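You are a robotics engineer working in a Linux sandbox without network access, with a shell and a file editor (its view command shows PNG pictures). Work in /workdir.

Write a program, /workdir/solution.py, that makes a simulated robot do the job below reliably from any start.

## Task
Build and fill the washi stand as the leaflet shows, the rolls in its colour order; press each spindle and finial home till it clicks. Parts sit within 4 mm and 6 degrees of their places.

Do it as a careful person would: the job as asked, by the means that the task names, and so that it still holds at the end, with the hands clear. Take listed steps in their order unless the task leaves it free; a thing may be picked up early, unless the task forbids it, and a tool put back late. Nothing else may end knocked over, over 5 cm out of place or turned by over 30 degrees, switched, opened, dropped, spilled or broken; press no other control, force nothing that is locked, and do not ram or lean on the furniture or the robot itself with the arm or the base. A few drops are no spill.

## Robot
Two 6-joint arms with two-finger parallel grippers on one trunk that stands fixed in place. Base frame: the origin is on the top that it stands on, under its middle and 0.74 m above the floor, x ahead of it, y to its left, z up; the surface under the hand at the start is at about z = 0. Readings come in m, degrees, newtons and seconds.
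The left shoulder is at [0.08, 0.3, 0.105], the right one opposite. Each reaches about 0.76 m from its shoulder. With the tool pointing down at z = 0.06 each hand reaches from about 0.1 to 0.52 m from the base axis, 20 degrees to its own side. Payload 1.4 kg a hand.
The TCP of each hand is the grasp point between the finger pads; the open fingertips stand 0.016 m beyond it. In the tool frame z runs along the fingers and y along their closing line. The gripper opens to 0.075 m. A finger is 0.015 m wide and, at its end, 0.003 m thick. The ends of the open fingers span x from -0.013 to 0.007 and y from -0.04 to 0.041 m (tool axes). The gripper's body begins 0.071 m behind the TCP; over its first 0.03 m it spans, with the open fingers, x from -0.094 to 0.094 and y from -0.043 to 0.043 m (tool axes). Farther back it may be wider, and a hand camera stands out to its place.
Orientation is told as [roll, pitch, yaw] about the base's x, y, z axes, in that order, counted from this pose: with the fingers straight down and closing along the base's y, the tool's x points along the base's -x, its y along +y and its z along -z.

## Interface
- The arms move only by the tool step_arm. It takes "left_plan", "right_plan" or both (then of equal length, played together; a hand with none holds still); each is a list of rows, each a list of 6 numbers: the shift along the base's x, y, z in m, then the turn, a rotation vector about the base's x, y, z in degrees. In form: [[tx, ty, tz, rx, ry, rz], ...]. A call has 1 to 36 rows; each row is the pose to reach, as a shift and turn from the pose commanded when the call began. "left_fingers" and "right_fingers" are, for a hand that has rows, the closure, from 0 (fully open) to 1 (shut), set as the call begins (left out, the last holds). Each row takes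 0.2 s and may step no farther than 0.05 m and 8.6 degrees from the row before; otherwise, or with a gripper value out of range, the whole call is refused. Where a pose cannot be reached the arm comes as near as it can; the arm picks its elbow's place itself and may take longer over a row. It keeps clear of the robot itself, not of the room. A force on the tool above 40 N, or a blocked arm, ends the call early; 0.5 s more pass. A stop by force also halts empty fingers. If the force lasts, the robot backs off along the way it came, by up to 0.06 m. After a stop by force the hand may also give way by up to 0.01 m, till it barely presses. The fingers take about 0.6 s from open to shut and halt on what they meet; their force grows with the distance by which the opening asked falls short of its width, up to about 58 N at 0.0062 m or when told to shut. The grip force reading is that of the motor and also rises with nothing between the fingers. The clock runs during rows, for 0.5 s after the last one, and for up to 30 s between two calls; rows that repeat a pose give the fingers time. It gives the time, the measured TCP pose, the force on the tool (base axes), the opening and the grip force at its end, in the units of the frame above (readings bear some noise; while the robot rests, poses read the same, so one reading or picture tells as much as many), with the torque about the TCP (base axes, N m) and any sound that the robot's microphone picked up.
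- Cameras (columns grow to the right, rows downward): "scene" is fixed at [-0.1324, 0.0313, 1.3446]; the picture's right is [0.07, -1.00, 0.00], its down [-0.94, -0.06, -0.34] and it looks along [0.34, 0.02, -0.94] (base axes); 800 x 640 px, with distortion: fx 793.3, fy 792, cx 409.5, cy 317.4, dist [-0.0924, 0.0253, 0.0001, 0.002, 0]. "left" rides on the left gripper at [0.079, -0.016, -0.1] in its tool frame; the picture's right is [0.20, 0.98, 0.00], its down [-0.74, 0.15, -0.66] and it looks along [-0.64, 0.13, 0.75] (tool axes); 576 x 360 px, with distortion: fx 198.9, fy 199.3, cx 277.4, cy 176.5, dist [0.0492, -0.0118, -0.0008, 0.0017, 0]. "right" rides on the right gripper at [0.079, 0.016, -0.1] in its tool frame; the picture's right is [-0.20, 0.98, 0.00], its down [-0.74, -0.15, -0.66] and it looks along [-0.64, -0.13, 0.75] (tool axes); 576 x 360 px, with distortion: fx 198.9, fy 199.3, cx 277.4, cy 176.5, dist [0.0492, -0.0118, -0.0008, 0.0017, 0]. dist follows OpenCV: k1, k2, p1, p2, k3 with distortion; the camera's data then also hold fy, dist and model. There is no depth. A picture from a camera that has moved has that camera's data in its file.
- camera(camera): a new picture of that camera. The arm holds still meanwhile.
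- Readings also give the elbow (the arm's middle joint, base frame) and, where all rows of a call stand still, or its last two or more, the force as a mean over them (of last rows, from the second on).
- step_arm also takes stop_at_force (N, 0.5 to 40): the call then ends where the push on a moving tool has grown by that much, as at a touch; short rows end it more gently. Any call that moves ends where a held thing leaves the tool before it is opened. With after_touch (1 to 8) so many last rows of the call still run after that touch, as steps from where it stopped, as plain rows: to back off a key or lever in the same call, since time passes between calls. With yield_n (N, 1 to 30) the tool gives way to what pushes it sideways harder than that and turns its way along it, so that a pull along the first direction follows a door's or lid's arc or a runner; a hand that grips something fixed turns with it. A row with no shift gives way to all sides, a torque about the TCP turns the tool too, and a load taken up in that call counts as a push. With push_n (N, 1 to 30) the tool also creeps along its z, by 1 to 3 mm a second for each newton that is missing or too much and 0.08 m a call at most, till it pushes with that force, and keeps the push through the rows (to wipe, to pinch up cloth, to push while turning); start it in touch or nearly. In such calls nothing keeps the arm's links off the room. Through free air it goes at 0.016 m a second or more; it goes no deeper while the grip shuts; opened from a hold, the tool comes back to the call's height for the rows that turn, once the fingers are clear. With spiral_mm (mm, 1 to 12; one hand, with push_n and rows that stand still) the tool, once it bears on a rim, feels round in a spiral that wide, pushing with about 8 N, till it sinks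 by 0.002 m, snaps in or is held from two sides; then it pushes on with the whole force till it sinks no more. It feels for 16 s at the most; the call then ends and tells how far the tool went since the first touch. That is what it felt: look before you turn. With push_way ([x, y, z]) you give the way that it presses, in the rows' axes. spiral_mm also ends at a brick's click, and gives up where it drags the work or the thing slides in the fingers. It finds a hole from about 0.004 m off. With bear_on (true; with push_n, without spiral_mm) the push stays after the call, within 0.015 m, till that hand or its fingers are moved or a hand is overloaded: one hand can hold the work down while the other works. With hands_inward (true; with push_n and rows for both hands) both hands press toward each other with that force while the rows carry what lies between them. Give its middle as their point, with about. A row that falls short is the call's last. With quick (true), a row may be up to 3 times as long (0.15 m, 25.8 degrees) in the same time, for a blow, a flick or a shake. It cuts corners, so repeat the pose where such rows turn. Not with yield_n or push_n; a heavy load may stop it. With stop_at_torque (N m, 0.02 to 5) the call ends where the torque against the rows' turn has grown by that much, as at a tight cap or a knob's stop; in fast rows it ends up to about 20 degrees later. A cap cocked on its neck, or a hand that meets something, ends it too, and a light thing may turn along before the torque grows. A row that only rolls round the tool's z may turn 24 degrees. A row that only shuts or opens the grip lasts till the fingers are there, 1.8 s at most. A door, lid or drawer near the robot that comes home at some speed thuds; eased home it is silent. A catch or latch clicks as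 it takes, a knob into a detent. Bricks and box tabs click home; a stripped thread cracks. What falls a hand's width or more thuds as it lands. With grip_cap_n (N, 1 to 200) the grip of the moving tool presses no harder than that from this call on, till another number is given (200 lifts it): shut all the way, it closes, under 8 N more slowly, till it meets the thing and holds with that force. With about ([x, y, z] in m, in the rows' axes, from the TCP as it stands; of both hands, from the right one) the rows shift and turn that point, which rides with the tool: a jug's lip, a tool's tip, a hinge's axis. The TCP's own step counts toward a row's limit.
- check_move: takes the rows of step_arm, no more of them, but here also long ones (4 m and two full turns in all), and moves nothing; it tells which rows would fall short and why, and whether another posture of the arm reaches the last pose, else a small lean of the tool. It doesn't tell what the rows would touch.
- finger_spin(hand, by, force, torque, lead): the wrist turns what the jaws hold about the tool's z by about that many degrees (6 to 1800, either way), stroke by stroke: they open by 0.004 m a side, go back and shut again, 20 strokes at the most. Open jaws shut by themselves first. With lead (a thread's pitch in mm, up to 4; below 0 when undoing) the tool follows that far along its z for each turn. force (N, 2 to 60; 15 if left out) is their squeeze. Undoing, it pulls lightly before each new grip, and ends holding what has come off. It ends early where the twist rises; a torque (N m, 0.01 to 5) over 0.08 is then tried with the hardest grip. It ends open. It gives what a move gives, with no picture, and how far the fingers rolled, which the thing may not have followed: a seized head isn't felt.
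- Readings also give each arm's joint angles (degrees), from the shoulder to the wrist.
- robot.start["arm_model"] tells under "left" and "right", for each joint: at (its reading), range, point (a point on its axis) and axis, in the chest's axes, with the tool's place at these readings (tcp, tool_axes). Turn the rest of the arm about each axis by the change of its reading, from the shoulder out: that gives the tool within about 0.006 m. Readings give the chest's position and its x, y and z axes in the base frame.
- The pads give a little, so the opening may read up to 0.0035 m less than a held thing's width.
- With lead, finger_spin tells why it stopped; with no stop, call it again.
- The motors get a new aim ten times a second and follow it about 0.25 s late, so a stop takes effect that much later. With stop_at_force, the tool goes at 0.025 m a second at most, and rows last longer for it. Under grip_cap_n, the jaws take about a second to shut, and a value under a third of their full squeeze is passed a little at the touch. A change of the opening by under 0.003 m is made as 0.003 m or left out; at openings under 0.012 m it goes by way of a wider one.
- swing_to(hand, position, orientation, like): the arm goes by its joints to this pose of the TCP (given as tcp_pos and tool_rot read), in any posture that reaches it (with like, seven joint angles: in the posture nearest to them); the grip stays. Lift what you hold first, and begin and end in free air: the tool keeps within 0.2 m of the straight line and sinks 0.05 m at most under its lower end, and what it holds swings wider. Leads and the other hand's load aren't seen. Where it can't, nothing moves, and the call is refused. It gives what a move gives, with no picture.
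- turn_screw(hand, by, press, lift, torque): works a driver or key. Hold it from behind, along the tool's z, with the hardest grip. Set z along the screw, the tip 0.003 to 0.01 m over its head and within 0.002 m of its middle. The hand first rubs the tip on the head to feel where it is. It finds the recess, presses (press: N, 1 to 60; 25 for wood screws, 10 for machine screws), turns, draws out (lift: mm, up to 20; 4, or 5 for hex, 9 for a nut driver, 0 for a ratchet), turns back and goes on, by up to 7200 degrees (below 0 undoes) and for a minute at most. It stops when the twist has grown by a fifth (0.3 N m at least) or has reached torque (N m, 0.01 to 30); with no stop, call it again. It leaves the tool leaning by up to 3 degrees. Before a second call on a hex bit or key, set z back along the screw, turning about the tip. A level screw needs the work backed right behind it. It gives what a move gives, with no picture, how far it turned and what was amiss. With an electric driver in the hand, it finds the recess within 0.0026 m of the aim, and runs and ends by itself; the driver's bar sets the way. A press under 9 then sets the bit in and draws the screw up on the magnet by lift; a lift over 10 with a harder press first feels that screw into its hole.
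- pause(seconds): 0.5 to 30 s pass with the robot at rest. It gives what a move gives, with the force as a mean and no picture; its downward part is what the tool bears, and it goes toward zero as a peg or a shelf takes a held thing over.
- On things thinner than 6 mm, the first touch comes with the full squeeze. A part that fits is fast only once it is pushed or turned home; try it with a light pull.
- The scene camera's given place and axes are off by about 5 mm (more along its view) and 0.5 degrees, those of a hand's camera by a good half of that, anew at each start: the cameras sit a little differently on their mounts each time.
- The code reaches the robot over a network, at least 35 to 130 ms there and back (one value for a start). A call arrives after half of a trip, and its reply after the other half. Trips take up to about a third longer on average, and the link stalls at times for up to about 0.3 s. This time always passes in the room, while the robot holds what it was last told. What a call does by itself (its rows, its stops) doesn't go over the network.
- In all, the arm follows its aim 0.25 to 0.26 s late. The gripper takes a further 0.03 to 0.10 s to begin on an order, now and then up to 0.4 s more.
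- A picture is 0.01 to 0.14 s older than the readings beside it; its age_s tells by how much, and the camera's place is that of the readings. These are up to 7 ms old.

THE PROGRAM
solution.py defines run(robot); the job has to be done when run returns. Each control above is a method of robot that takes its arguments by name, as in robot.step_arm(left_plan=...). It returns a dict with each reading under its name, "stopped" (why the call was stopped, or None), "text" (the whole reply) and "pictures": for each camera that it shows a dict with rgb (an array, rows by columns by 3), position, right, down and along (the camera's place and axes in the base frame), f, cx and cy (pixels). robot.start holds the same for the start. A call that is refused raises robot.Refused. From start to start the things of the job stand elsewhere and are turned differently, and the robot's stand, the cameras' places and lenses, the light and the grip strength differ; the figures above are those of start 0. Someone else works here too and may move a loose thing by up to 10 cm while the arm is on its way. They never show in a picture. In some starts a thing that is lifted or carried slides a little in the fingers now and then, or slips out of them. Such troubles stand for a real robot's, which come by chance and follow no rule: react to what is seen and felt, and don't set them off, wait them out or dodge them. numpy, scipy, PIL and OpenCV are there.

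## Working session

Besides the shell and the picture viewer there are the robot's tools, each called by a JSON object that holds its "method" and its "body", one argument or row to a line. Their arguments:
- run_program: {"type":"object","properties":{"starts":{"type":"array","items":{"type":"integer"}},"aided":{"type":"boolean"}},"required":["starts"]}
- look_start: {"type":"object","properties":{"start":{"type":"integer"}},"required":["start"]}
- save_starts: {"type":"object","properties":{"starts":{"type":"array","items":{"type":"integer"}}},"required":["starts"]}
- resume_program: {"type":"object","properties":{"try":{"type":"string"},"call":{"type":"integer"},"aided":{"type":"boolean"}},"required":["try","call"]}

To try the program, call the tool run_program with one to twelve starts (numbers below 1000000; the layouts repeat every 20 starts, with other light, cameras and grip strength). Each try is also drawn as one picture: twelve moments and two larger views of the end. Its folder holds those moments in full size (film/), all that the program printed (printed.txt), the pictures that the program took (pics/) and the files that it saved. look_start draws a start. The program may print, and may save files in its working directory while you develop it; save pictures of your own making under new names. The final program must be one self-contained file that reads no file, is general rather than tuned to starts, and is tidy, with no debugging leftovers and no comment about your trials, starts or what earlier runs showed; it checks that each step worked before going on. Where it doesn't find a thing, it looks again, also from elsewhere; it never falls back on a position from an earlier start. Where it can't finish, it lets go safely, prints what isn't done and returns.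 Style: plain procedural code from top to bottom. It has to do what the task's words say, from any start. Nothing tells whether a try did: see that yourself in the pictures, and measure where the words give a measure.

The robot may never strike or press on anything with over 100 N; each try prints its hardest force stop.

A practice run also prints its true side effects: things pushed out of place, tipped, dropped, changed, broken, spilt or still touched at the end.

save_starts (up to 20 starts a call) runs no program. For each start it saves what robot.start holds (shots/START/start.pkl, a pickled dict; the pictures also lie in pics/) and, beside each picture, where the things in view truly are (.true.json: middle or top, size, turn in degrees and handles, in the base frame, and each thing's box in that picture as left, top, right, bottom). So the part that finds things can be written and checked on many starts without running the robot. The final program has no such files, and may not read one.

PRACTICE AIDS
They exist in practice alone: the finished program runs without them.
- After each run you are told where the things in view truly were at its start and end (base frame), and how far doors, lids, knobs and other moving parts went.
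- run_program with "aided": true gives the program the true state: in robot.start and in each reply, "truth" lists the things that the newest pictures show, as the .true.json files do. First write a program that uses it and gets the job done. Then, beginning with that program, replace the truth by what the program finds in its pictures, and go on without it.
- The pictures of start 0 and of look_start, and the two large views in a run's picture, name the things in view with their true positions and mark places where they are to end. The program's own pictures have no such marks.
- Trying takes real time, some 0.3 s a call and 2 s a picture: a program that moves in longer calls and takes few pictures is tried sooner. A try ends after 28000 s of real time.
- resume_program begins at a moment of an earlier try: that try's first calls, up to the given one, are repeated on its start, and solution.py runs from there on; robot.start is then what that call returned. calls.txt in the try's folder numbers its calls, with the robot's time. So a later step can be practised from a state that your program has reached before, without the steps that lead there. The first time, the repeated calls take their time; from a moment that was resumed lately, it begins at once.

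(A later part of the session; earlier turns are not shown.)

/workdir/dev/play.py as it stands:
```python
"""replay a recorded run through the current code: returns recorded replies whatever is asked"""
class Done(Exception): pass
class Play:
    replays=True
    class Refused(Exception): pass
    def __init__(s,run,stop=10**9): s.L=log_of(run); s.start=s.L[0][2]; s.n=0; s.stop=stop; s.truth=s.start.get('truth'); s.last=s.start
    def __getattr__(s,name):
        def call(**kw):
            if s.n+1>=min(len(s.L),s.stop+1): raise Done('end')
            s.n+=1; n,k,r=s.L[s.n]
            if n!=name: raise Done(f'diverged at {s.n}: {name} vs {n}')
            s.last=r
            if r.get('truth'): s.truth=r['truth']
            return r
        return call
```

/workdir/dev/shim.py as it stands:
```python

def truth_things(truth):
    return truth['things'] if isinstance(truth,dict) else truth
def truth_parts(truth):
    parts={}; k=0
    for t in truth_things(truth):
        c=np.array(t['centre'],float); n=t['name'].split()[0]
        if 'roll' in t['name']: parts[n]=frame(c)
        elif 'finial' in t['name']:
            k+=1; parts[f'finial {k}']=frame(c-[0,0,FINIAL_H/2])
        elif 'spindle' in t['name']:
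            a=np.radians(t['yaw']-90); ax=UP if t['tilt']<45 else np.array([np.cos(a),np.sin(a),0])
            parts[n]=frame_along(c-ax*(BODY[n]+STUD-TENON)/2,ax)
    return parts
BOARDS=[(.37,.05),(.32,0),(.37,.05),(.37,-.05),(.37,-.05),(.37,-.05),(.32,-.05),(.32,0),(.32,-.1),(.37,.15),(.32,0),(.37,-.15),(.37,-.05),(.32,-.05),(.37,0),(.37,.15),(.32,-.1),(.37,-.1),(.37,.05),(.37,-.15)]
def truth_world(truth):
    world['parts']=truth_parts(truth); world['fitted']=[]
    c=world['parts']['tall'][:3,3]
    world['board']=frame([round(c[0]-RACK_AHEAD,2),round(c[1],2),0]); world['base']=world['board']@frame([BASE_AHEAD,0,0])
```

```bash
cd /workdir && cat src/60_handling.py
```

```text
# ---------------------------------------------------------------- looking for parts

def ready(robot, hand):
    """Get the other arm out of the way and, the first time, learn this arm's errors at the base."""
    park(robot, OTHER[hand])
    settled = 3 * arms[hand]['trued']
    for distance, swing in [(0.18, 0), (0.12, 0.7), (0.12, -0.7), (0.15, 0.3), (0.15, -0.3), (0.22, 0)]:
        tool = viewpoint(hand, seat_of('medium')[:3, 3], distance, swing) if settled < 3 else None
        if tool is not None:
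            travel(robot, hand, tool)
            settled += look(robot, hand)['settled']
    if settled < 2:
        raise Failed(f'the {hand} camera does not make out the board')
    arms[hand]['trued'] = True


def look_at(robot, spot, distance, swing=0.0):
    """A view of a spot from the nearer hand that can get one, or None."""
    for hand in sorted(SIDE, key=lambda hand: -SIDE[hand] * spot[1]):
        tool = viewpoint(hand, spot, distance, swing)
        if tool is not None:
            ready(robot, hand)
            travel(robot, hand, tool, FULL_OPENING)
            return look(robot, hand)
    return None


def overview(robot):
    """A view from the scene camera with both arms drawn in."""
    for hand in SIDE:
        park(robot, hand)
    return scene_view(robot.camera(camera='scene')['pictures']['scene'])


def search(robot, wanted):
    """Look for parts where they were last, from the scene camera, then all over with the hands."""
    middle = world['board'][:3, 3]
    lasts = [world['last seen'].pop(name) * [1, 1, 0] for name in wanted if name in world['last seen']]
    spots = [np.array([x, y, 0]) for y in middle[1] + np.array([0.36, 0.12, -0.12, -0.36])
             for x in (0.12, middle[0] - 0.03, middle[0] + 0.16)]
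    for spot, swing in ([(spot, 0) for spot in lasts] + [(None, 0)]
                        + [(spot, swing) for swing in (0, 0.8, -0.8) for spot in spots]):
        if not set(wanted) & set(missing_parts()):
            break
        if spot is None:
            view, spot, reach = overview(robot), middle, 0.7
        else:
            view, reach = look_at(robot, spot, 0.17, swing), 0.2
        for odd in (False, True) if view else ():
            names = [name for name in missing_parts() if name in world['handled'] or not odd]
            spot_parts(view, names, spot, reach, odd, world['mirages'])
    return not set(wanted) & set(missing_parts())


def check_on(view, name):
    """Review the surroundings of a part and tell whether it is seen about where it was thought to be."""
    before = middle_of(name, world['parts'][name])
    unconfirmed, twin = review(view, before, 0.15), name
    if kind_of(name) == 'finial':               # they are all alike, so the nearest one gets the name
        twins = [twin for twin in FINIALS.values() if twin in loose_parts() and twin in world['parts']]
        twin = min(twins, default=name,
                   key=lambda twin: np.linalg.norm(middle_of(twin, world['parts'][twin]) - before))
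        poses = {new: world['parts'].pop(old) for new, old in {name: twin, twin: name}.items()
                 if old in world['parts']}
        world['parts'].update(poses)
    if name not in world['parts']:
        world['mirages'].append((name, before))
        return False
    return twin not in unconfirmed and np.linalg.norm(middle_of(name, world['parts'][name]) - before) < 0.03


def is_in_place(view, name):
    """Whether the picture shows a part, by its outline and its colour, within 4 mm of its place."""
    view, solids = seeking(view, name), table_solids(but=[name])
    found = fit_part(view, name, place_of(name)[0], spread_of([1.5, 1.5, 0.1], 1.2), solids)
    colour = colour_match(view, name, found['pose'], solids)
    return (found['merit'] > 0.45 and colour > 0.35 and found['merit'] + colour > 1.1
            and np.linalg.norm(found['step'][3:]) < 0.004)


def is_on_stand(robot, name):
    """Look for a part in its place, from more than one side if need be, and note the outcome."""
    seat = place_of(name)[0]
    for swing in (0, 0.8, -0.8):
        view = look_at(robot, seat[:3, 3], 0.09, swing)
        if view and is_in_place(view, name):
            world['parts'][name] = place_of(name)[0]
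            return True
    if name in world['parts'] and np.linalg.norm(world['parts'][name][:3, 3] - seat[:3, 3]) < 0.02:
        world['last seen'][name] = world['parts'].pop(name)[:3, 3]
    return False


# ---------------------------------------------------------------- taking and leaving

def close_on(robot, hand, name, tool, width):
    """From just above a part, go down round it and grip it."""
    settle(robot, hand, backed_off(tool, 0.018), 0.0015)
    glide(robot, hand, tool)
    if true_tool(hand)[2, 3] > tool[2, 3] + 0.007:
        shift(robot, hand, 0.04)
        raise Failed('the fingers do not get down round it')
    settle(robot, hand, tool, 0.0012, 3)
    set_fingers(robot, hand, 0, 18 if kind_of(name) == 'roll' else 200)
    world['handled'].add(name)
    if not -0.0045 < arms[hand]['opening'] - width < 0.002:
        set_fingers(robot, hand, width + WIDE)
        raise Failed('the fingers did not close on it')
    arms[hand].update(holds=(name, centred(inverse(true_tool(hand)) @ world['parts'][name])),
                      gripped=arms[hand]['opening'])


def locate(robot, name):
    """Find a part and make sure of it, and of what lies around it, from straight above."""
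    for swing in (0, 0.3, -0.6, 0.9, -1.2, 1.5):
        if not search(robot, [name]):
            world['mirages'].clear()
            raise Failed('it is nowhere to be seen')
        view = look_at(robot, middle_of(name, world['parts'][name]), 0.1, swing)
        if view and check_on(view, name):
            return
    if name in world['parts']:
        world['mirages'].append((name, middle_of(name, world['parts'].pop(name))))
    raise Failed('it could not be made out from close by')


def take(robot, name, aside=False):
    """Pick up a located part; give the hand, and the pose to leave it in unless it goes to its place."""
    move = plan_move(name, world['hand'], aside)
    if move['merit'] < 0:
        raise Failed('no grip on it is within reach')
    hand = world['hand'] = move['hand']
    world['bad grips'].append((hand, move['tool']))
    ready(robot, hand)
    travel(robot, hand, backed_off(move['tool'], 0.045), move['opening'])
    view = look(robot, hand)
    found = fit_resting(seeking(view, name), name, world['parts'][name], table_solids(but=[name]))
    if (found['score'] < 3 and found['merit'] < 0.55) or np.linalg.norm(found['step'][3:]) > 0.008:
        check_on(view, name)
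        raise Failed('it is not where it was')
    world['parts'][name] = found['pose']
    close_on(robot, hand, name, found['motion'] @ move['tool'], move['width'])
    world['bad grips'].pop()
    world['clicked'] = False
    glide(robot, hand, raised(true_tool(hand), HOVER))
    measure_hold(look(robot, hand), hand, 3)
    return hand, move['rest']


def measure_hold(view, hand, doubt=1):
    """Measure how the part sits between the fingers; tell how far it had shifted, or None if unseen."""
    name, held = arms[hand]['holds']
    view = seeking(dict(view, blockers=gripper_solids(view['tool'], arms[hand]['opening'])), name)
    best = None
    for degrees, millimetres in [(doubt, 0.5 * doubt), (12, 5)]:
        spread = spread_of([0.6, degrees, 0.6], [millimetres, 0.5, millimetres], view['tool'][:3, :3])
        result = fit_part(view, name, view['tool'] @ held, spread, table_solids(), 0, place(view['tool'], PINCH))
        if best is None or result['merit'] > best['merit'] + 0.08:
            best = result
    if best['share'] < 0.4:
        return None
    arms[hand]['holds'] = name, inverse(view['tool']) @ best['pose']
    return np.linalg.norm(best['step'] * [0.03, 0.03, 0.03, 1, 1, 1])


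def leaving_tool(hand, pose, rise):
    """The best tool pose that brings the part, as it is held now, to this pose, or None."""
    name, held = arms[hand]['holds']
    for higher in (0, 0.002, 0.005):
        grips = {'poses': inverse(held)[None], 'width': arms[hand]['gripped']}
        ways = best_turns(hand, name, raised(pose, higher), grips, (NARROW,), rise)
        if ways['merit'][0] > 0:
            return ways['tools'][0]
    return None


def let_go(robot, hand, pose, rise):
    name = arms[hand]['holds'][0]
    arms[hand]['holds'], world['parts'][name] = None, pose
    set_fingers(robot, hand, arms[hand]['gripped'] + NARROW + 0.002)
    glide(robot, hand, backed_off(true_tool(hand), rise))


def put_down(robot, hand, wanted=None):
    """Lay the held part on open ground, in the wanted pose if that can be done."""
    name = arms[hand]['holds'][0]
    for pose in ([] if wanted is None else [wanted]) + free_poses(name):
        tool = leaving_tool(hand, pose, HOVER)
        if tool is None:
            continue
        travel(robot, hand, raised(tool, 0.04))
        view = look(robot, hand)
        measure_hold(view, hand)
        review(view, pose[:3, 3], 0.12)
        if distance_to(middle_of(name, pose), table_solids()[1:]) < 0.04:
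            continue
        tool = tool_for(hand, pose, tool)
        settle(robot, hand, raised(tool, 0.008), 0.002)
        glide(robot, hand, tool)
        return let_go(robot, hand, pose, HOVER)
    put_down_anyhow(robot, hand)


def put_down_anyhow(robot, hand):
    """Let go of the held part just over open ground, however it sits in the fingers."""
    name, held = arms[hand]['holds']
    balls = hand_balls(hand, arms[hand]['opening'] + WIDE, arms[hand]['holds'])
    for pose in free_poses(name):
        tools = frame(pose[:3, 3]) @ TURNS @ frame(0 * UP, TOOL_DOWN)
        tools = raised(tools, ground(pose[:3, 3]) + 0.003 - place(tools[0], balls[:, :3])[:, 2].min())
        gap = clearance(hand, tools, balls, table_solids() + room_solids(hand))
        room = leeway(hand, tools) * (gap > 0.001)
        if room.max() > 10:
            travel(robot, hand, raised(tools[room.argmax()], 0.03))
            settle(robot, hand, tools[room.argmax()], 0.002, 3)
            return let_go(robot, hand, true_tool(hand) @ held, HOVER)
    raise Failed('there is no place to lay it down')


# ---------------------------------------------------------------- putting on

def aim(robot, hand, offset, tool):
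    """Look at the stand and at the held part, and bring the part to an offset from its place."""
    name = arms[hand]['holds'][0]
    for _ in range(4):
        before = world['base']
        view = look(robot, hand)
        stand, shifted = fit_stand(view, 0.3, 1), measure_hold(view, hand)
        if shifted is None or stand['merit'] < 0.25:
            raise Failed('it or the stand is not seen clearly')
        move_stand(stand['motion'])
        if shifted < 0.003 and np.abs(world['base'] - before).max() < 0.01:
            tool = tool_for(hand, frame(offset) @ place_of(name)[0], tool)
            settle(robot, hand, tool, 0.001 if kind_of(name) == 'roll' else 0.0006)
            return tool
        tool = bring_over(robot, hand)
    raise Failed('it keeps shifting')


def bring_over(robot, hand):
    seat, rise = place_of(arms[hand]['holds'][0])
    tool = leaving_tool(hand, seat, rise + 0.015)
    if tool is None:
        raise Failed('it sits too badly in the fingers')
    tool = tool_for(hand, raised(seat, rise + 0.015), tool)
    travel(robot, hand, tool)
    return tool


def off_place(hand):
    """The offset of the held part from its place."""
    name, held = arms[hand]['holds']
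    return (true_tool(hand) @ held - place_of(name)[0])[:3, 3]


def sink(robot, hand, height, force):
    """Lower the held part toward a height, free to give way sideways and with so much force at most."""
    name, held = arms[hand]['holds']
    start, joints, tool = arms[hand]['read'], arms[hand]['joints'], true_tool(hand)
    give = joint_torques(hand, start, (start @ held)[:3, 3]) / JOINT_STIFFNESS
    depth = off_place(hand)[2] - height
    path = joints_for(hand, raised(tool, -np.linspace(0, depth, int(abs(depth) / 0.006) + 2)[1:]))
    poses = arm_chain(hand, path[[*range(len(path)), -1]])[0]
    stopped, push = step(robot, hand, poses)['stopped'], 0
    while not stopped and push < force and off_place(hand)[2] > height + 0.002:
        push, origin = push + 2, poses[-1]
        poses = arm_chain(hand, path[[-1, -1]] + push * give)[0]
        stopped = step(robot, hand, poses, origin)['stopped']
    return off_place(hand)[2] - height


def thread_roll(robot, hand):
    """Slide the held roll down its spindle and leave it there."""
    name = arms[hand]['holds'][0]
    tool, rise = bring_over(robot, hand), place_of(name)[1]
    for _ in range(3):
        tool = aim(robot, hand, rise * UP, tool)
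        seat = place_of(name)[0]
        tips = place(tool_for(hand, seat, tool), hand_balls(hand, arms[hand]['opening'])[:, :3])[:, 2].min()
        if sink(robot, hand, rise - STUD - 0.008, 6) < 0.004:
            sink(robot, hand, 0.001 + max(BASE_TOP + 0.001 - tips, 0), 2)
            return let_go(robot, hand, seat, rise + 0.02)
        settle(robot, hand, tool_for(hand, raised(seat, rise + 0.008), tool), 0.003)
    raise Failed('it catches on the spindle')


def start_in(robot, hand):
    """Set the held spindle into its hole, or the held finial onto its stud, with light touches.

    Each touch is made where the hole most likely is after the misses so far.
    """
    tool, rise = bring_over(robot, hand), place_of(arms[hand]['holds'][0])[1]
    tool, rim = aim(robot, hand, (rise + 0.008) * UP, tool), rise
    spots = np.mgrid[-10:11, -10:11, 0:1].reshape(3, -1).T * 0.0005
    odds = np.exp(-(spots**2).sum(1) / 0.0025**2 - (spots @ tool[:3, 1])**2 / 0.002**2)
    for _ in range(14):
        tool = aim(robot, hand, spots[odds.argmax()] + (rim + 0.003) * UP, tool)
        sink(robot, hand, rim - 0.005, 0)
        touch = off_place(hand)
        for radius in (0.003, 0.006):
            if off_place(hand)[2] > rise - 0.004:
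                feel_round(robot, hand, radius)
        if off_place(hand)[2] < rise - 0.003 and sink(robot, hand, 0.002, 4) < 0.6 * rise - 0.002:
            return
        odds *= 1 - 0.9 * np.exp(-((spots - touch)[:, :2]**2).sum(1) / 0.0012**2)
        rim = np.clip(touch[2], rise - 0.002, rise + 0.004)
        shift(robot, hand, 0.011)
    raise Failed('it does not go in')


def feel_round(robot, hand, radius):
    """Move the hand's command once round a level circle."""
    angles = np.linspace(0, 2.2 * np.pi, 13)
    shifts = radius * np.column_stack([np.cos(angles), np.sin(angles), 0 * angles])
    step(robot, hand, frame(np.vstack([shifts, np.zeros((2, 3))])) @ arms[hand]['read'])


def wrist_lever(hand, tool, point):
    return np.abs(joint_torques(hand, tool, point)[..., 3:]).max(-1)


def grip_to_press(robot, name):
    """Take hold of a part that sits loose in its place, in the way that loads a wrist least."""
    seat, grips, moves = place_of(name)[0], grip_sets(name)[0], []
    for hand, ways in ways_at(name, seat, grips).items():
        worth = np.minimum(ways['merit'], 0.7) - 8 * wrist_lever(hand, ways['tools'], seat[:3, 3])
        k = np.where(ways['merit'] > 0, worth, -9).argmax()
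        if ways['merit'][k] > 0:
            moves.append((worth[k] + 0.15 * (hand == world['hand']), hand, ways['tools'][k], ways['opening'][k]))
    if not moves:
        raise Failed('no grip on it is within reach')
    _, hand, tool, opening = max(moves, key=lambda move: move[0])
    ready(robot, hand)
    travel(robot, hand, raised(tool, 0.045), opening)
    view = look(robot, hand)
    move_stand(fit_stand(view, 0.3, 1)['motion'])
    if not is_in_place(view, name):
        raise Failed('it has not stayed in its place')
    tool = place_of(name)[0] @ inverse(seat) @ tool
    close_on(robot, hand, name, raised(tool, 0.002), grips['width'])
    return hand


def press(robot, hand):
    """Press the held part straight down, harder and harder, till it clicks; then ease off."""
    name, held = arms[hand]['holds']
    start, joints = arms[hand]['read'], arms[hand]['joints']
    give = joint_torques(hand, start, (start @ held)[:3, 3]) / JOINT_STIFFNESS
    sunk, origin = frame(-UP * np.clip(off_place(hand)[2], 0, 0.005)), start
    force = 0
    while not world['clicked'] and force < 36:
        force += 6
        poses = sunk @ arm_chain(hand, joints + np.outer([force - 3, force, force], give))[0]
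        if step(robot, hand, poses, origin)['stopped']:
            return
        origin = poses[-1]
    step(robot, hand, sunk @ arm_chain(hand, joints + np.outer([*range(force - 6, -1, -6), 0], give))[0], origin)
```

```bash
cd /workdir && cat src/35_finding.py
```

```text
# ---------------------------------------------------------------- finding things

# Each material against the grey mat: log red/green, log blue/green, and how dark and how
# bright it may be beside its surroundings.
COLOURS = {'pink': (0.34, 0.16, 0.55, 2.0), 'red': (0.8, -0.06, 0.4, 1.2),
           'orange': (0.45, -0.7, 0.45, 1.3), 'yellow': (0.1, -0.9, 0.55, 1.7),
           'green': (-0.42, -0.58, 0.3, 1.3), 'teal': (-0.82, 0.05, 0.3, 1.3),
           'blue': (-0.25, 0.58, 0.3, 1.3), 'purple': (0.34, 0.43, 0.3, 1.2),
           'black': (0.08, -0.1, 0.0, 0.42), 'white': (-0.02, 0.02, 1.3, 9.0),
           'finial': (0.25, -0.19, 0.25, 0.7), 'spindle': (0.22, -0.28, 0.45, 1.6),
           'shade': (0.08, -0.13, 0.55, 9.0)}
GRID = 0.002


def ground(points):
    """The height of the table, the mat, the rack or the base under points."""
    height = np.zeros(np.shape(points)[:-1])
    for pose, half, top in [(world['board'], BOARD_HALF, MAT_TOP), (world['base'], BASE_HALF, BASE_TOP),
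                            (world['board'] @ frame([RACK_AHEAD, 0, 0]), RACK_HALF, RACK_TOP)]:
        inside = (np.abs(place(inverse(pose), points)[..., :2]) < half).all(-1)
        height = np.where(inside, top, height)
    return height


def add_colours(view):
    """Give a view its colours against the mat's grey and its brightness against the surroundings."""
    spots = np.mgrid[-0.145:0.145:25j, -0.325:0.325:50j, 0.008:0.008:1j].reshape(3, -1).T
    spots = place(world['board'], spots)
    spots = spots[in_picture(view, spots) & ~hidden(spots, view['camera'][:3, 3],
                                                    view['blockers'] + table_solids()[1:], 0.004)]
    if len(spots) > 30:
        grey = np.median(sample(view['image'], project(view, spots)[None])[0], 0)
        world['grey'][view['name']] = grey / grey.mean()
    image = view['image'] / world['grey'].get(view['name'], world['grey']['scene'])
    image = np.where(view['image'].min(-1, keepdims=True) > 205, image.mean(-1, keepdims=True), image)
    logs, level = np.log(image + 15), image.mean(-1)
    floor = 0.35 * np.percentile(level, 65)
    around = np.exp(cv2.GaussianBlur(np.log(np.maximum(level, floor)), (0, 0), 25))
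    view['colours'] = np.dstack([logs[..., 0] - logs[..., 1], logs[..., 2] - logs[..., 1],
                                 level / around, 0.035 + 2.5 / (level + 15)]).astype(np.float32)
    return view


def seeking(view, name):
    """The view with a map of how much it looks like a part's material, from 0 to 1."""
    material = 'spindle' if name in SPINDLES else name.split()[0]
    if material not in view:
        *hue, darkest, brightest = np.float32(COLOURS[material])
        colours = view['colours']
        depth = np.clip(colours[..., :2] @ hue / np.dot(hue, hue), 0.65, 1.7)
        off_hue = np.linalg.norm(colours[..., :2] - depth[..., None] * hue, axis=-1)
        off_hue /= colours[..., 3] + 0.1 * depth * np.linalg.norm(hue)
        off_level = (colours[..., 2] - np.clip(colours[..., 2], darkest, brightest)) / 0.1
        view[material] = np.exp(-(off_hue**2 + off_level**2) / 2)
        if name in SPINDLES:                    # beech is redder than the table, unless overexposed
            redness = cv2.GaussianBlur(colours[..., 0] + 0.5 * colours[..., 1], (0, 0), 0.8)
            view[material] *= np.clip(np.maximum(redness / 0.04, (view['image'][..., 0] - 235) / 15), 0, 1)
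    return dict(with_wood(view, 0.2 * view[material]), alike=view[material])


def part_surface(name):
    """Points on a part where it has its own colour, and the normals there."""
    rings = []
    for z0, z1, r0, r1 in SECTIONS[kind_of(name)]:
        for share in np.linspace(0, 1, int((z1 - z0 + 0.003) / 0.005) + 2)[1:-1]:
            rings.append((z0 + share * (z1 - z0), r0 + share * (r1 - r0), z1 - z0, r0 - r1))
    if kind_of(name) == 'roll':
        rings += [(side * ROLL_H / 2, r, 0, side) for side in (1, -1) for r in (0.0178, 0.0188, 0.0198)]
    elif kind_of(name) == 'finial':
        rings += [(FINIAL_H, 0.004, 0, 1), (0, 0.012, 0, -1)]
    else:
        rings += [(BODY[name], 0.0075, 0, 1), (0, 0.0105, 0, -1)]
    points = [circle(z * UP, radius)[::3, 0] for z, radius, _, _ in rings]
    normals = [unit(out * unit(ring * [1, 1, 0]) + up * UP) for ring, (_, _, out, up) in zip(points, rings)]
    return np.vstack(points), np.vstack(normals)


def colour_match(view, name, pose, solids):
    """How well the visible surface of a part in this pose has the part's colour."""
    points, normals = part_surface(name)
    points, eye = place(pose, points), view['camera'][:3, 3]
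    facing = (normals @ pose[:3, :3].T * unit(eye - points)).sum(1) > 0.3
    points = points[facing & in_picture(view, points)]
    points = points[~hidden(points, eye, part_solids(name, pose) + solids, -0.0003)
                    & ~hidden(points, eye, view['blockers'], 0.002)]
    if len(points) <= 8:
        return 0.0
    pixels = project(view, points[None])
    alike = sample(view['alike'], pixels)
    if name != 'white':
        return alike.mean()
    shaded = sample(seeking(view, 'shade')['alike'], pixels)    # white turns greyish in a shadow
    return max(alike.mean(), np.maximum(alike, shaded).mean() - 0.25)


def resting_poses(name, odd):
    """How a part can rest with its middle over the origin: as it usually does, or otherwise."""
    sections = SECTIONS[kind_of(name)]
    low, high, radius = sections[0][0], sections[-1][1], width_of(name) / 2
    centred = frame(-UP * (low + high) / 2)
    standing = [frame(UP * (high - low) / 2, spin(0, flip)) @ centred for flip in (0, np.pi)]
    lying = [frame(UP * radius, spin(2, heading) @ spin(1, np.pi / 2)) @ centred
             for heading in np.radians(np.arange(0, 360, 15))]
    if name in SPINDLES:
        return standing if odd else lying
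    if kind_of(name) == 'roll':
        return lying[:12] if odd else standing[:1]
    return standing[1:] + lying[::2] if odd else standing[:1]


def seeds(view, name, centre, reach, solids, odd):
    """Poses around a centre where a part's footprint covers its colour best."""
    points, normals = part_surface(name)
    poses = resting_poses(name, odd)
    low = np.maximum(centre[:2] - reach, [-0.04, world['board'][1, 3] - 0.56]) - 0.04
    high = np.minimum(centre[:2] + reach, world['board'][:2, 3] + [0.34, 0.56]) + 0.04
    grid = np.moveaxis(np.mgrid[low[0]:high[0]:GRID, low[1]:high[1]:GRID, 0:1][..., 0], 0, -1)
    grid[..., 2] = ground(grid)
    height = np.mean([place(pose, points)[normals @ pose[2, :3] > 0.4, 2].mean() for pose in poses])
    tops = grid + height * UP
    alike = sample(view['alike'], project(view, tops)) * in_picture(view, tops)
    lit = alike > 0.05
    alike[lit] *= ~hidden(tops[lit], view['camera'][:3, 3], view['blockers'] + solids, 0.001)
    responses = []
    for pose in poses:
        cells = np.round(place(pose, points)[normals @ pose[2, :3] > 0.4, :2] / GRID).astype(int) + 35
        footprint = np.zeros((71, 71), np.float32)
        np.add.at(footprint, tuple(cells.T), 1 / len(cells))
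        responses.append(cv2.filter2D(alike, -1, cv2.GaussianBlur(footprint, (0, 0), 0.8)
                                      - 0.8 * cv2.GaussianBlur(footprint, (0, 0), 7)))
    best = np.max(responses, 0) * (np.linalg.norm(grid[..., :2] - centre[:2], axis=-1) < reach)
    peaks = np.argwhere((best == cv2.dilate(best, np.ones((11, 11)))) & (best > max(0.08, 0.5 * best.max())))
    peaks = sorted(map(tuple, peaks), key=lambda peak: -best[peak])[:6]
    order = [np.argsort([-response[peak] for response in responses]) for peak in peaks]
    return [frame(grid[peak]) @ poses[k] for peak, ranks in zip(peaks, order)
            for k in ranks[:6 if odd else 1]]


def turned_over(name, pose):
    """The pose with a part's ends swapped and its thick middle left in place."""
    middle = BODY[name] / 2 if name in SPINDLES else 0
    return pose @ frame(UP * middle, spin(0, np.pi)) @ frame(-UP * middle)


def on_a_step(name, pose):
    """The pose itself or, across a step in the ground, lying level on it and leaning on it."""
    foot = middle_of(name, pose) * [1, 1, 0]
    rim = circle(0 * UP, width_of(name) / 2)[:, 0]
    heights, under = ground(foot + rim), ground(foot)
    if np.ptp(heights) == 0 or name in SPINDLES or pose[2, 2] < 0.9:
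        return [pose]
    uphill = unit((heights - heights.mean()) @ rim)
    slope = min(np.ptp(heights) / (np.ptp((rim @ uphill)[heights < heights.max()]) + 1e-6), 0.4)
    leaning = nudge(np.r_[np.cross(uphill, UP) * np.arcsin(slope), UP * slope * (rim @ uphill).max()],
                    foot + heights.min() * UP)
    return [raised(pose, heights.max() - under), raised(pose, heights.min() - under),
            leaning @ raised(pose, heights.min() - under)]


def fit_resting(view, name, pose, solids):
    """Fit a part that rests near this pose; the result's score tells how surely it is there."""
    tilt, height = (4, 1.2) if 0.9 < pose[2, 2] < 0.999 else (0.7, 0.5)
    wood = 0.5 if kind_of(name) == 'finial' or (name in SPINDLES and pose[2, 2] < 0.9) else 0
    result = fit_part(view, name, pose, spread_of([tilt, tilt, 8], [4, 4, height]), solids, wood)
    colour = colour_match(view, name, result['pose'], solids)
    points = part_surface(name)[0]
    points = place(result['pose'], points[np.hypot(*points.T[:2]) > 0.01])
    points = np.vstack([points, middle_of(name, result['pose'])])
    sure = (result['merit'] > 0.4 and colour > 0.35 and result['merit'] + colour > 1.05
            and distance_to(points, solids).min() > -0.004)
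    if name in SPINDLES and pose[2, 2] < 0.9 and ground(points[-1]) == RACK_TOP:
        sure = False                            # the rack itself looks like a spindle lying on it
    usual = 1 if points[:, 2].min() < RACK_TOP - 0.003 or name == 'tall' else 0.8
    return dict(result, colour=colour,
                score=sure * usual * (result['merit'] - 0.3) * colour * result['count'])


def find_part(view, name, centre, reach, odd, mirages):
    """The best fit of a part within reach of a centre, away from its mirages."""
    view, solids = seeking(view, name), table_solids(but=[name])
    poses = seeds(view, name, centre, reach, solids, odd)
    if name in SPINDLES:
        holes = [rack_pose(y) for y in ([-0.075, 0, 0.075] if odd else [0] if name == 'tall' else [])]
        poses += [turned_over(name, pose) for pose in poses if not odd]
        poses += [hole for hole in holes if np.linalg.norm(hole[:2, 3] - centre[:2]) < reach]
    for other, spot in mirages:
        if other.split()[0] == name.split()[0]:
            poses = [pose for pose in poses if np.linalg.norm(middle_of(name, pose) - spot) > 0.02]
    fits = [fit_resting(view, name, start, solids) for pose in poses for start in on_a_step(name, pose)]
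    return max(fits, key=lambda result: result['score'], default={'score': 0})


def in_plain_view(view, name, pose):
    points = place(pose, part_surface(name)[0])
    return np.mean(in_picture(view, points) & ~hidden(points, view['camera'][:3, 3],
                                                      view['blockers'] + table_solids(but=[name])[1:], 0.002)) > 0.7


def spot_parts(view, names, centre, reach, odd=False, mirages=()):
    """Search a picture for parts and note those that it shows, the surest first."""
    fits = {name: find_part(view, name, centre, reach, odd, mirages) for name in names}
    found = []
    while fits:
        name = max(fits, key=lambda name: fits[name]['score'])
        best = fits.pop(name)
        if best['score'] < 5:
            break
        world['parts'][name] = best['pose']
        found.append(name)
        for other, result in fits.items():
            if result['score'] and np.linalg.norm(middle_of(other, result['pose'])
                                                  - middle_of(name, best['pose'])) < 0.08:
                fits[other] = find_part(view, other, centre, reach, odd, mirages)
    return found


def review(view, centre, reach):
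    """Bring what is known of the loose parts around a centre up to date; give those left unconfirmed."""
    near = {name: world['parts'].pop(name) for name in loose_parts() if name in world['parts']
            and np.linalg.norm((middle_of(name, world['parts'][name]) - centre)[:2]) < reach - 0.01}
    names = [name for name in loose_parts() if name not in world['parts'] or name in SPINDLES[:2]]
    spot_parts(view, names, centre, reach)
    unconfirmed = []
    for name, pose in near.items():
        middle = middle_of(name, pose)
        twins = [twin for twin in (FINIALS.values() if kind_of(name) == 'finial' else [name])
                 if twin in names and twin not in world['parts']]
        if not twins or distance_to(middle, table_solids()[3:]) < 0.004:
            continue
        if in_plain_view(view, name, pose):
            mistaken = [other for other in loose_parts() if other not in names and kind_of(other) == kind_of(name)]
            if spot_parts(view, twins[:1], middle, 0.03, odd=True) or spot_parts(view, mistaken, middle, 0.02):
                continue
            faint = fit_resting(seeking(view, name), name, pose, table_solids())
            if faint['merit'] < 0.25 or faint['merit'] + faint['colour'] < 0.8:
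                continue
        world['parts'][twins[0]] = pose
        unconfirmed.append(twins[0])
    return unconfirmed


def sweep(view, outline, around, reach, degrees, grid):
    """The level pose, of a grid of them around one, in which an outline lies best on the picture."""
    outline = outline[::len(outline) // 150 + 1]
    grain = cv2.GaussianBlur(view['grain'], (0, 0), 3)
    offsets = np.arange(-reach, reach, grid)
    best, found = -1e9, around
    for yaw in np.radians(np.arange(-degrees, degrees + 1, 3)):
        for ahead in offsets:
            pose = frame([ahead, 0, 0]) @ around @ frame(0 * UP, spin(2, yaw))
            edges = carried(pose, outline)
            points = edges[:, 0] + np.outer(offsets, [0, 1, 0])[:, None]
            seen = sample(grain, project(view, points)) * in_picture(view, points)[..., None]
            merit = seen.reshape(len(offsets), -1) @ grain_wanted(*as_seen(view, edges)[1:]).ravel()
            if merit.max() > best:
                best, found = merit.max(), frame([0, offsets[merit.argmax()], 0]) @ pose
    return found


def fit_level(view, edges, pivot, degrees, millimetres):
    """Fit edges that can only slide and turn on the table."""
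    return fit(view, lambda motion: carried(motion, edges), pivot,
               spread_of([0.001, 0.001, degrees], [millimetres, millimetres, 0.001]))


def find_board(view):
    """Place the board and the base by the scene camera's picture, and true up that camera."""
    board = sweep(view, board_outline(np.eye(4)), frame([0.35, 0, 0]), 0.25, 12, 0.01)
    world['board'], world['base'] = board, board @ frame([BASE_AHEAD, 0, 0])
    edges = visible_edges(view, np.vstack([board_outline(board), base_outline(world['base'])]),
                          table_solids())
    motion = fit_level(view, edges, board[:3, 3], 2, 8)['motion']
    world['board'], world['base'] = motion @ world['board'], motion @ world['base']
    edges = carried(motion, edges)
    full = fit(view, lambda motion: carried(motion, edges), board[:3, 3], spread_of(0.5, [3, 3, 10]))
    view['camera'] = world['scene camera'] = inverse(full['motion']) @ view['camera']
    return full['share'] > 0.5


def stand_outline(eye):
    """The edges of the base and of the spindles that are home in it."""
    return np.vstack([base_outline(world['base'])] + [part_outline(size, world['parts'][size], eye)
                                                      for size in SPINDLES if size in world['fitted']])


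def fit_stand(view, degrees, millimetres):
    edges = visible_edges(view, stand_outline(view['camera'][:3, 3]), table_solids())
    return fit_level(view, edges, world['base'][:3, 3], degrees, millimetres)


def move_stand(motion):
    world['base'] = motion @ world['base']
    for name in world['fitted']:
        world['parts'][name] = motion @ world['parts'][name]


def follow_stand(view):
    """If the stand is not where it was, find where the picture shows it; tell whether it had moved."""
    here = fit_stand(view, 0.5, 1.5)
    if here['count'] < 80 or here['merit'] > 0.35:
        return False
    motion = sweep(view, base_outline(np.eye(4)), world['base'], 0.12, 45, 0.005) @ inverse(world['base'])
    move_stand(motion)
    there = fit_stand(view, 2, 4)
    moved = there['count'] > 80 and there['merit'] > max(here['merit'] + 0.2, 0.45)
    move_stand(there['motion'] if moved else inverse(motion))
    return moved


def look(robot, hand):
    """A picture from a hand's camera, with that camera's true pose."""
    view = make_view(hand, robot.camera(camera=hand)['pictures'][hand])
    note_pose(hand, view['camera'] @ inverse(arms[hand]['given']))
    settle_view(view, hand)
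    if arms[hand]['trued'] and follow_stand(view):
        settle_view(view, hand)
    return add_colours(view)


def scene_view(picture):
    view = make_view('scene', picture)
    view['blockers'] = arm_solids('left') + arm_solids('right')
    if 'scene camera' in world:
        view['camera'] = world['scene camera']
        follow_stand(view)
    elif not find_board(view):
        del world['scene camera']
        raise Failed('the board is not seen')
    view['blockers'] += furniture()
    return add_colours(view)
```

```bash
cd /workdir && cat dev/trace.py dev/rec.py dev/load.py dev/rp.py; cat runs/014_start19/printed.txt | head -40; cat runs/014_start19/trace.txt | head -80 | cut -c1-220
```

```text
def _trace():
    import functools, builtins
    G=globals(); S={'robot':None}
    def P(*a):
        if 'f' not in S: S['f']=open('/dev/null' if hasattr(type(S['robot']),'replays') else 'trace.txt','w')
        builtins.print(f"[{S['robot'].n if S['robot'] else 0}]",*a,flush=True,file=S['f'])
    def P2(*a): P('!!',*a); builtins.print(f"[{S['robot'].n if S['robot'] else 0}]",*a,flush=True)
    G['print']=P2; G['_S']=S
    def wrap(name,after):
        f=G[name]
        def g(*a,**k):
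            S.setdefault('in',[]).append(name); t=time.process_time()
            try: r=f(*a,**k)
            finally: S['in'].pop(); S.setdefault('cpu',{}); S['cpu'][name]=S['cpu'].get(name,0)+time.process_time()-t
            after(r,*a,**k); return r
        G[name]=g
    mm=lambda v:(np.asarray(v)*1000).round(1)
    def fit_(r,view,*a):
        S['fit']=r; S.setdefault('fits',[]).append(r)
    wrap('fit',fit_)
    def sv(r,view,h): S['sv']=f"{S['fit']['count']}/{S['fit']['share']:.2f} {np.degrees(np.linalg.norm(S['fit']['step'][:3])):.1f}d {np.linalg.norm(S['fit']['step'][3:])*1000:.1f}mm"
    wrap('settle_view',sv)
    def fs(r,view,*a): S['st']=f"{r['count']}/{r['merit']:.2f}"
    wrap('fit_stand',fs)
    wrap('look',lambda v,robot,h:P('   look',h[0],S['sv'],'stand',S.get('st'),'' if v['settled'] else 'UNSETTLED'))
    wrap('follow_stand',lambda r,v:r and P('STAND MOVED',mm(world['base'][:2,3])))
    def pm(m,name,*a,**k):
        P(' plan',name,f"{m['merit']:.2f}",*([m['hand'],'at',mm(middle_of(name,world['parts'][name])),'ax',world['parts'][name][:3,2].round(2).tolist(),f"lean {np.degrees(np.arctan2(*(-world['parts'][name][:3,2]@m['tool'][:3,[0,2]]))):.0f} w{m['width']*1000:.0f} o{m['opening']*1000:.0f}",'RELAY' if m['rest'] is not None else ''] if 'hand' in m else []))
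    wrap('plan_move',pm)
    def fr(r,view,name,*a):
        if not any(x in S['in'] for x in ('spot_parts',)): P(f"   refit {r['score']:.0f} m{r['merit']:.2f} c{r['colour']:.2f}",mm(r['step'][3:]))
    wrap('fit_resting',fr)
    wrap('spot_parts',lambda r,v,names,c,reach,odd=False,m=():names and P('   spot',v['name'],'odd' if odd else '',r if len(r)<9 else len(r),'missing',missing_parts()))
    def mh(r,view,h,d=1):
        a,b=S['fits'][-2:]; H=arms[h]['holds'][1]; P(f"   hold {a['count']} m{a['merit']:.2f}/{b['merit']:.2f} s{a['share']:.2f} shift",None if r is None else round(r*1000,1))
    wrap('measure_hold',mh)
    wrap('feel_round',lambda r,robot,h,rad:P('  feel',rad,'off',mm((true_tool(h)@arms[h]['holds'][1])[:3,3]-place_of(arms[h]['holds'][0])[0][:3,3])))
    def sk(r,robot,h,height,force):
        name,H=arms[h]['holds']; T=true_tool(h)@H
        P('  sink',f'{height*1000:.0f} short {r*1000:.1f}','off',mm(T[:3,3]-place_of(name)[0][:3,3]),'F',arms[h]['force'])
    wrap('sink',sk)
    wrap('press',lambda r,robot,h:P('  press',world['clicked'],f"lever {wrist_lever(h,true_tool(h),place_of(arms[h]['holds'][0])[0][:3,3]):.3f} h {off_place(h)[2]*1000:.1f} F",S.get('F'),'after',arms[h]['force']))
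    def st(r,robot,h,*a,**k):
        if 'press' in S['in'] and (r.get('heard') or arms[h]['force'][2]>28): S['F']=arms[h]['force']
        if r.get('heard') or r['stopped']: P('  HEARD' if r.get('heard') else '  STOP',r.get('heard'),r['stopped'],S['in'])
    wrap('step',st)
    def ip(r,view,name): P(f"   in place {name} {bool(r)} {S['fit']['count']} m{S['fit']['merit']:.2f}",mm(S['fit']['step'][3:]),f"c{S.get('cm',0):.2f}")
    wrap('colour_match',lambda r,*a:S.update(cm=r))
    wrap('is_in_place',ip)
    wrap('close_on',lambda r,robot,h,name,tool,w:P('  gripped',name,arms[h]['opening'],'off',mm(difference(tool,true_tool(h))[3:])))
    wrap('route',lambda *a:None); wrap('best_take',lambda r,n,p:None)
    wrap('add_part',lambda r,robot,name:P('DONE',name,'t',round(time.process_time())))
    run0=G['run']
    def run(robot):
        S['robot']=robot=robot if hasattr(type(robot),'replays') else Rec(robot)
        try: run0(robot)
        finally: P('cpu',{k:round(v) for k,v in S['cpu'].items() if v>3},round(time.process_time()))
    G['run']=run
_trace()

import pickle, time, copy
np.set_printoptions(precision=1,suppress=True,linewidth=160)
class Rec:
    """records every reply so that a run can be replayed offline"""
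    def __init__(s,robot):
        s.r=robot; s.start=robot.start; s.Refused=robot.Refused; s.f=open('log.pkl','wb'); s.n=0; pickle.dump(('start',{},robot.start),s.f)
    def __getattr__(s,name):
        def call(**kw):
            r=getattr(s.r,name)(**kw); s.n+=1; pickle.dump((name,kw,r),s.f); s.f.flush(); s.last=r
            if 'truth' in r and r['truth']: s.truth=r['truth']
            return r
        return call
def overlay(view,edges,scale=2,colour=(255,0,255),im=None):
    if im is None: im=cv2.resize(np.clip(view['image'],0,255).astype(np.uint8),None,fx=scale,fy=scale,interpolation=cv2.INTER_CUBIC)
    for u,v in project(view,edges[:,0]): cv2.circle(im,(int(round((u+.5)*scale-.5)),int(round((v+.5)*scale-.5))),1 if scale>2 else 0,colour,-1)
    return im
import pickle,time,sys,glob,json
for f in sorted(glob.glob('/workdir/src/[0-9]*.py')): exec(compile(open(f).read(),f,'exec'))
np.set_printoptions(precision=3,suppress=True,linewidth=160)
def start_of(s): return pickle.load(open(f'/workdir/shots/{s}/start.pkl','rb'))
def grid(ims,n):
    ims=list(ims)
    while len(ims)%n: ims.append(ims[0]*0)
    return np.vstack([np.hstack(ims[i:i+n]) for i in range(0,len(ims),n)])[:,:,::-1]
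exec(open('/workdir/dev/rec.py').read())
np.set_printoptions(precision=2)
def log_of(run):
    out=[]
    with open(glob.glob(f'/workdir/runs/{run}/log.pkl')[0],'rb') as f:
        while True:
            try: out.append(pickle.load(f))
            except EOFError: return out
exec(open('/workdir/dev/shim.py').read())
_L={}
def state(run,n):
    """the program's knowledge just after call n of a run (needs dev/rp.py or the run's own state.pkl); gives the view if it was a picture"""
    if run not in _L:
        import os
        p=f'/workdir/runs/{run}/state.pkl'
        if os.path.exists(p):
            S={}
            with open(p,'rb') as f:
                while True:
                    try: k,x=pickle.load(f); S[k]=x
                    except EOFError: break
        else: S=pickle.load(open(f'/tmp/state_{run}.pkl','rb'))
        _L[run]=log_of(run),S
    L,S=_L[run]; v,w,a=copy.deepcopy(S[n]); world.clear(); world.update(w); arms.clear(); arms.update(a)
    if v is None: return None
    view=make_view(v['name'],L[n][2]['pictures'][v['name']]); view.update(v); return add_colours(view)
def drawn(v,scale=2,names=None):
    eye=v['camera'][:3,3]
    im=overlay(v,visible_edges(v,np.vstack([board_outline(world['board']),stand_outline(eye)]),table_solids()),scale,(0,255,0))
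    for n,P in world['parts'].items():
        if n not in held_parts() and n not in world['fitted']:
            im=overlay(v,visible_edges(v,part_outline(n,P,eye),table_solids()),scale,(0,255,255),im)
    a=arms.get(v['name'])
    if a and a['holds']:
        n,H=a['holds']; P=v['tool']@H
        im=overlay(v,visible_edges(dict(v,blockers=gripper_solids(v['tool'],a['opening'])),part_outline(n,P,eye),part_solids(n,P)),scale,(255,0,255),im)
    return im
"""replay a run with the solution that made it; keeps the state at the measure_hold / chosen calls"""
import sys,io,contextlib,glob,pickle,copy
sys.path.insert(0,'/workdir/dev')
def replay(sol,run,stop,hooks=None,quiet=True):
    G={}; exec(compile(open(sol).read(),sol,'exec'),G)
    def log_of(run):
        out=[]
        with open(glob.glob(f'/workdir/runs/{run}/log.pkl')[0],'rb') as f:
            while True:
                try: out.append(pickle.load(f))
                except EOFError: return out
    G['log_of']=log_of; exec(open('/workdir/dev/play.py').read(),G)
    robot=G['Play'](run,stop)
    for name,h in (hooks or {}).items():
        def mk(f,h):
            def g(*a,**k):
                r=f(*a,**k); h(G,robot.n,r,*a); return r
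            return g
        G[name]=mk(G[name],h)
    with contextlib.redirect_stdout(io.StringIO()) if quiet else contextlib.nullcontext():
        try: G['run'](robot)
        except G['Done'] as e: G['why']=str(e)
    return G
if __name__=='__main__':
    # usage: rp.py sol run stop  -> /tmp/state_<run>.pkl with every look's view and state
    S={}
    def keep(G,n,r,*a):
        v=a[0] if isinstance(a[0],dict) else r
        S[n]=({k:x for k,x in v.items() if k in ('name','camera','blockers','focal','centre','lens','tool','settled')},copy.deepcopy(G['world']),copy.deepcopy(G['arms']))
    def keep2(G,n,r,*a): S[n]=(None,copy.deepcopy(G['world']),copy.deepcopy(G['arms']))
    G=replay(sys.argv[1],sys.argv[2],int(sys.argv[3]),{'look':keep,'measure_hold':keep,'step':keep2,'scene_view':lambda G,n,r,*a:keep(G,n,r,r)}); print(G.get('why'))
    pickle.dump(S,open(f'/tmp/state_{sys.argv[2]}.pkl','wb'))
[54] short: the fingers did not close on it
[58] short: no grip on it is within reach
[60] short: no grip on it is within reach
[62] short: no grip on it is within reach
[64] short: no grip on it is within reach
[66] short: no grip on it is within reach
[66] Stopped: short could not be put in its place. Not done: short, medium, tall, pink, red, orange, yellow, green, teal, blue, purple, black, white, finial 1, finial 2, finial 3
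[0]    spot scene  12 missing ['short', 'medium', 'green', 'finial 3']
[3]    spot scene  ['green', 'medium'] missing ['short', 'finial 3']
[5]    look r 603/0.83 5.4d 22.9mm stand 204/0.92 
[7]    look r 549/0.82 0.5d 4.1mm stand 204/0.92 
[9]    look r 679/0.82 0.2d 5.5mm stand 204/0.92 
[11]    look r 104/0.93 0.7d 8.1mm stand 0/0.00 
[11]    spot right  [] missing ['short', 'finial 3']
[14]    look l 548/0.57 6.1d 18.7mm stand 0/0.00 
[16]    look l 662/0.83 0.6d 8.8mm stand 0/0.00 
[18]    look l 565/0.51 0.8d 5.8mm stand 0/0.00 
[20]    look l 343/0.64 0.7d 4.1mm stand 104/0.96 
[20]    spot left  [] missing ['short', 'finial 3']
[22]    look l 210/0.70 0.3d 2.4mm stand 0/0.00 
[22]    spot left  [] missing ['short', 'finial 3']
[25]    look r 452/0.74 0.5d 4.9mm stand 199/0.97 
[25]    spot right  [] missing ['short', 'finial 3']
[27]    look r 527/0.73 0.3d 0.7mm stand 137/0.98 
[27]    spot right  [] missing ['short', 'finial 3']
[29]    look r 390/0.77 0.5d 2.8mm stand 0/0.00 
[29]    spot right  ['short'] missing ['finial 3']
[32]    look l 422/0.78 0.9d 5.5mm stand 193/0.87 
[32]    spot left  [] missing ['finial 3']
[35]    look r 573/0.81 0.6d 1.7mm stand 223/0.96 
[35]    spot right  [] missing ['finial 3']
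[37]    look r 385/0.79 0.4d 3.1mm stand 0/0.00 
[37]    spot right  [] missing ['finial 3']
[39]    look r 112/0.95 0.1d 0.8mm stand 0/0.00 
[39]    spot right  ['finial 3'] missing []
[41]    look r 319/0.82 0.4d 2.5mm stand 0/0.00 
[41]    spot right  ['tall', 'teal', 'short'] missing ['finial 2']
[41]  plan short 0.12 left at [517.5 -89.1  19.9] ax [0.42, 0.91, 0.0] lean 90 w10 o18 RELAY
[44]    look l 163/0.90 3.3d 25.2mm stand 0/0.00 
[44]    refit 38 m0.74 c0.88 [-1.1 -0.4 -0.3]
[54] !! short: the fingers did not close on it
[58]    look r 332/0.82 0.4d 2.0mm stand 0/0.00 
[58]    spot right  ['tall', 'teal', 'short'] missing ['finial 2']
[58]  plan short -1.00
[58] !! short: no grip on it is within reach
[60]    look r 322/0.83 0.2d 1.7mm stand 0/0.00 
[60]    spot right  ['tall', 'teal', 'short'] missing ['finial 2']
[60]  plan short -1.00
[60] !! short: no grip on it is within reach
[62]    look r 320/0.84 0.1d 0.8mm stand 0/0.00 
[62]    spot right  ['tall', 'teal', 'short'] missing ['finial 2']
[62]  plan short -1.00
[62] !! short: no grip on it is within reach
[64]    look r 318/0.84 0.1d 0.2mm stand 0/0.00 
[64]    spot right  ['tall', 'teal', 'short'] missing ['finial 2']
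[64]  plan short -1.00
[64] !! short: no grip on it is within reach
[66]    look r 323/0.85 0.1d 0.6mm stand 0/0.00 
[66]    spot right  ['tall', 'teal', 'short'] missing ['finial 2']
[66]  plan short -1.00
[66] !! short: no grip on it is within reach
[66] !! Stopped: short could not be put in its place. Not done: short, medium, tall, pink, red, orange, yellow, green, teal, blue, purple, black, white, finial 1, finial 2, finial 3
[67] cpu {'fit': 21, 'fit_resting': 21, 'spot_parts': 31, 'look': 4, 'best_take': 5, 'plan_move': 9, 'add_part': 29} 53
```

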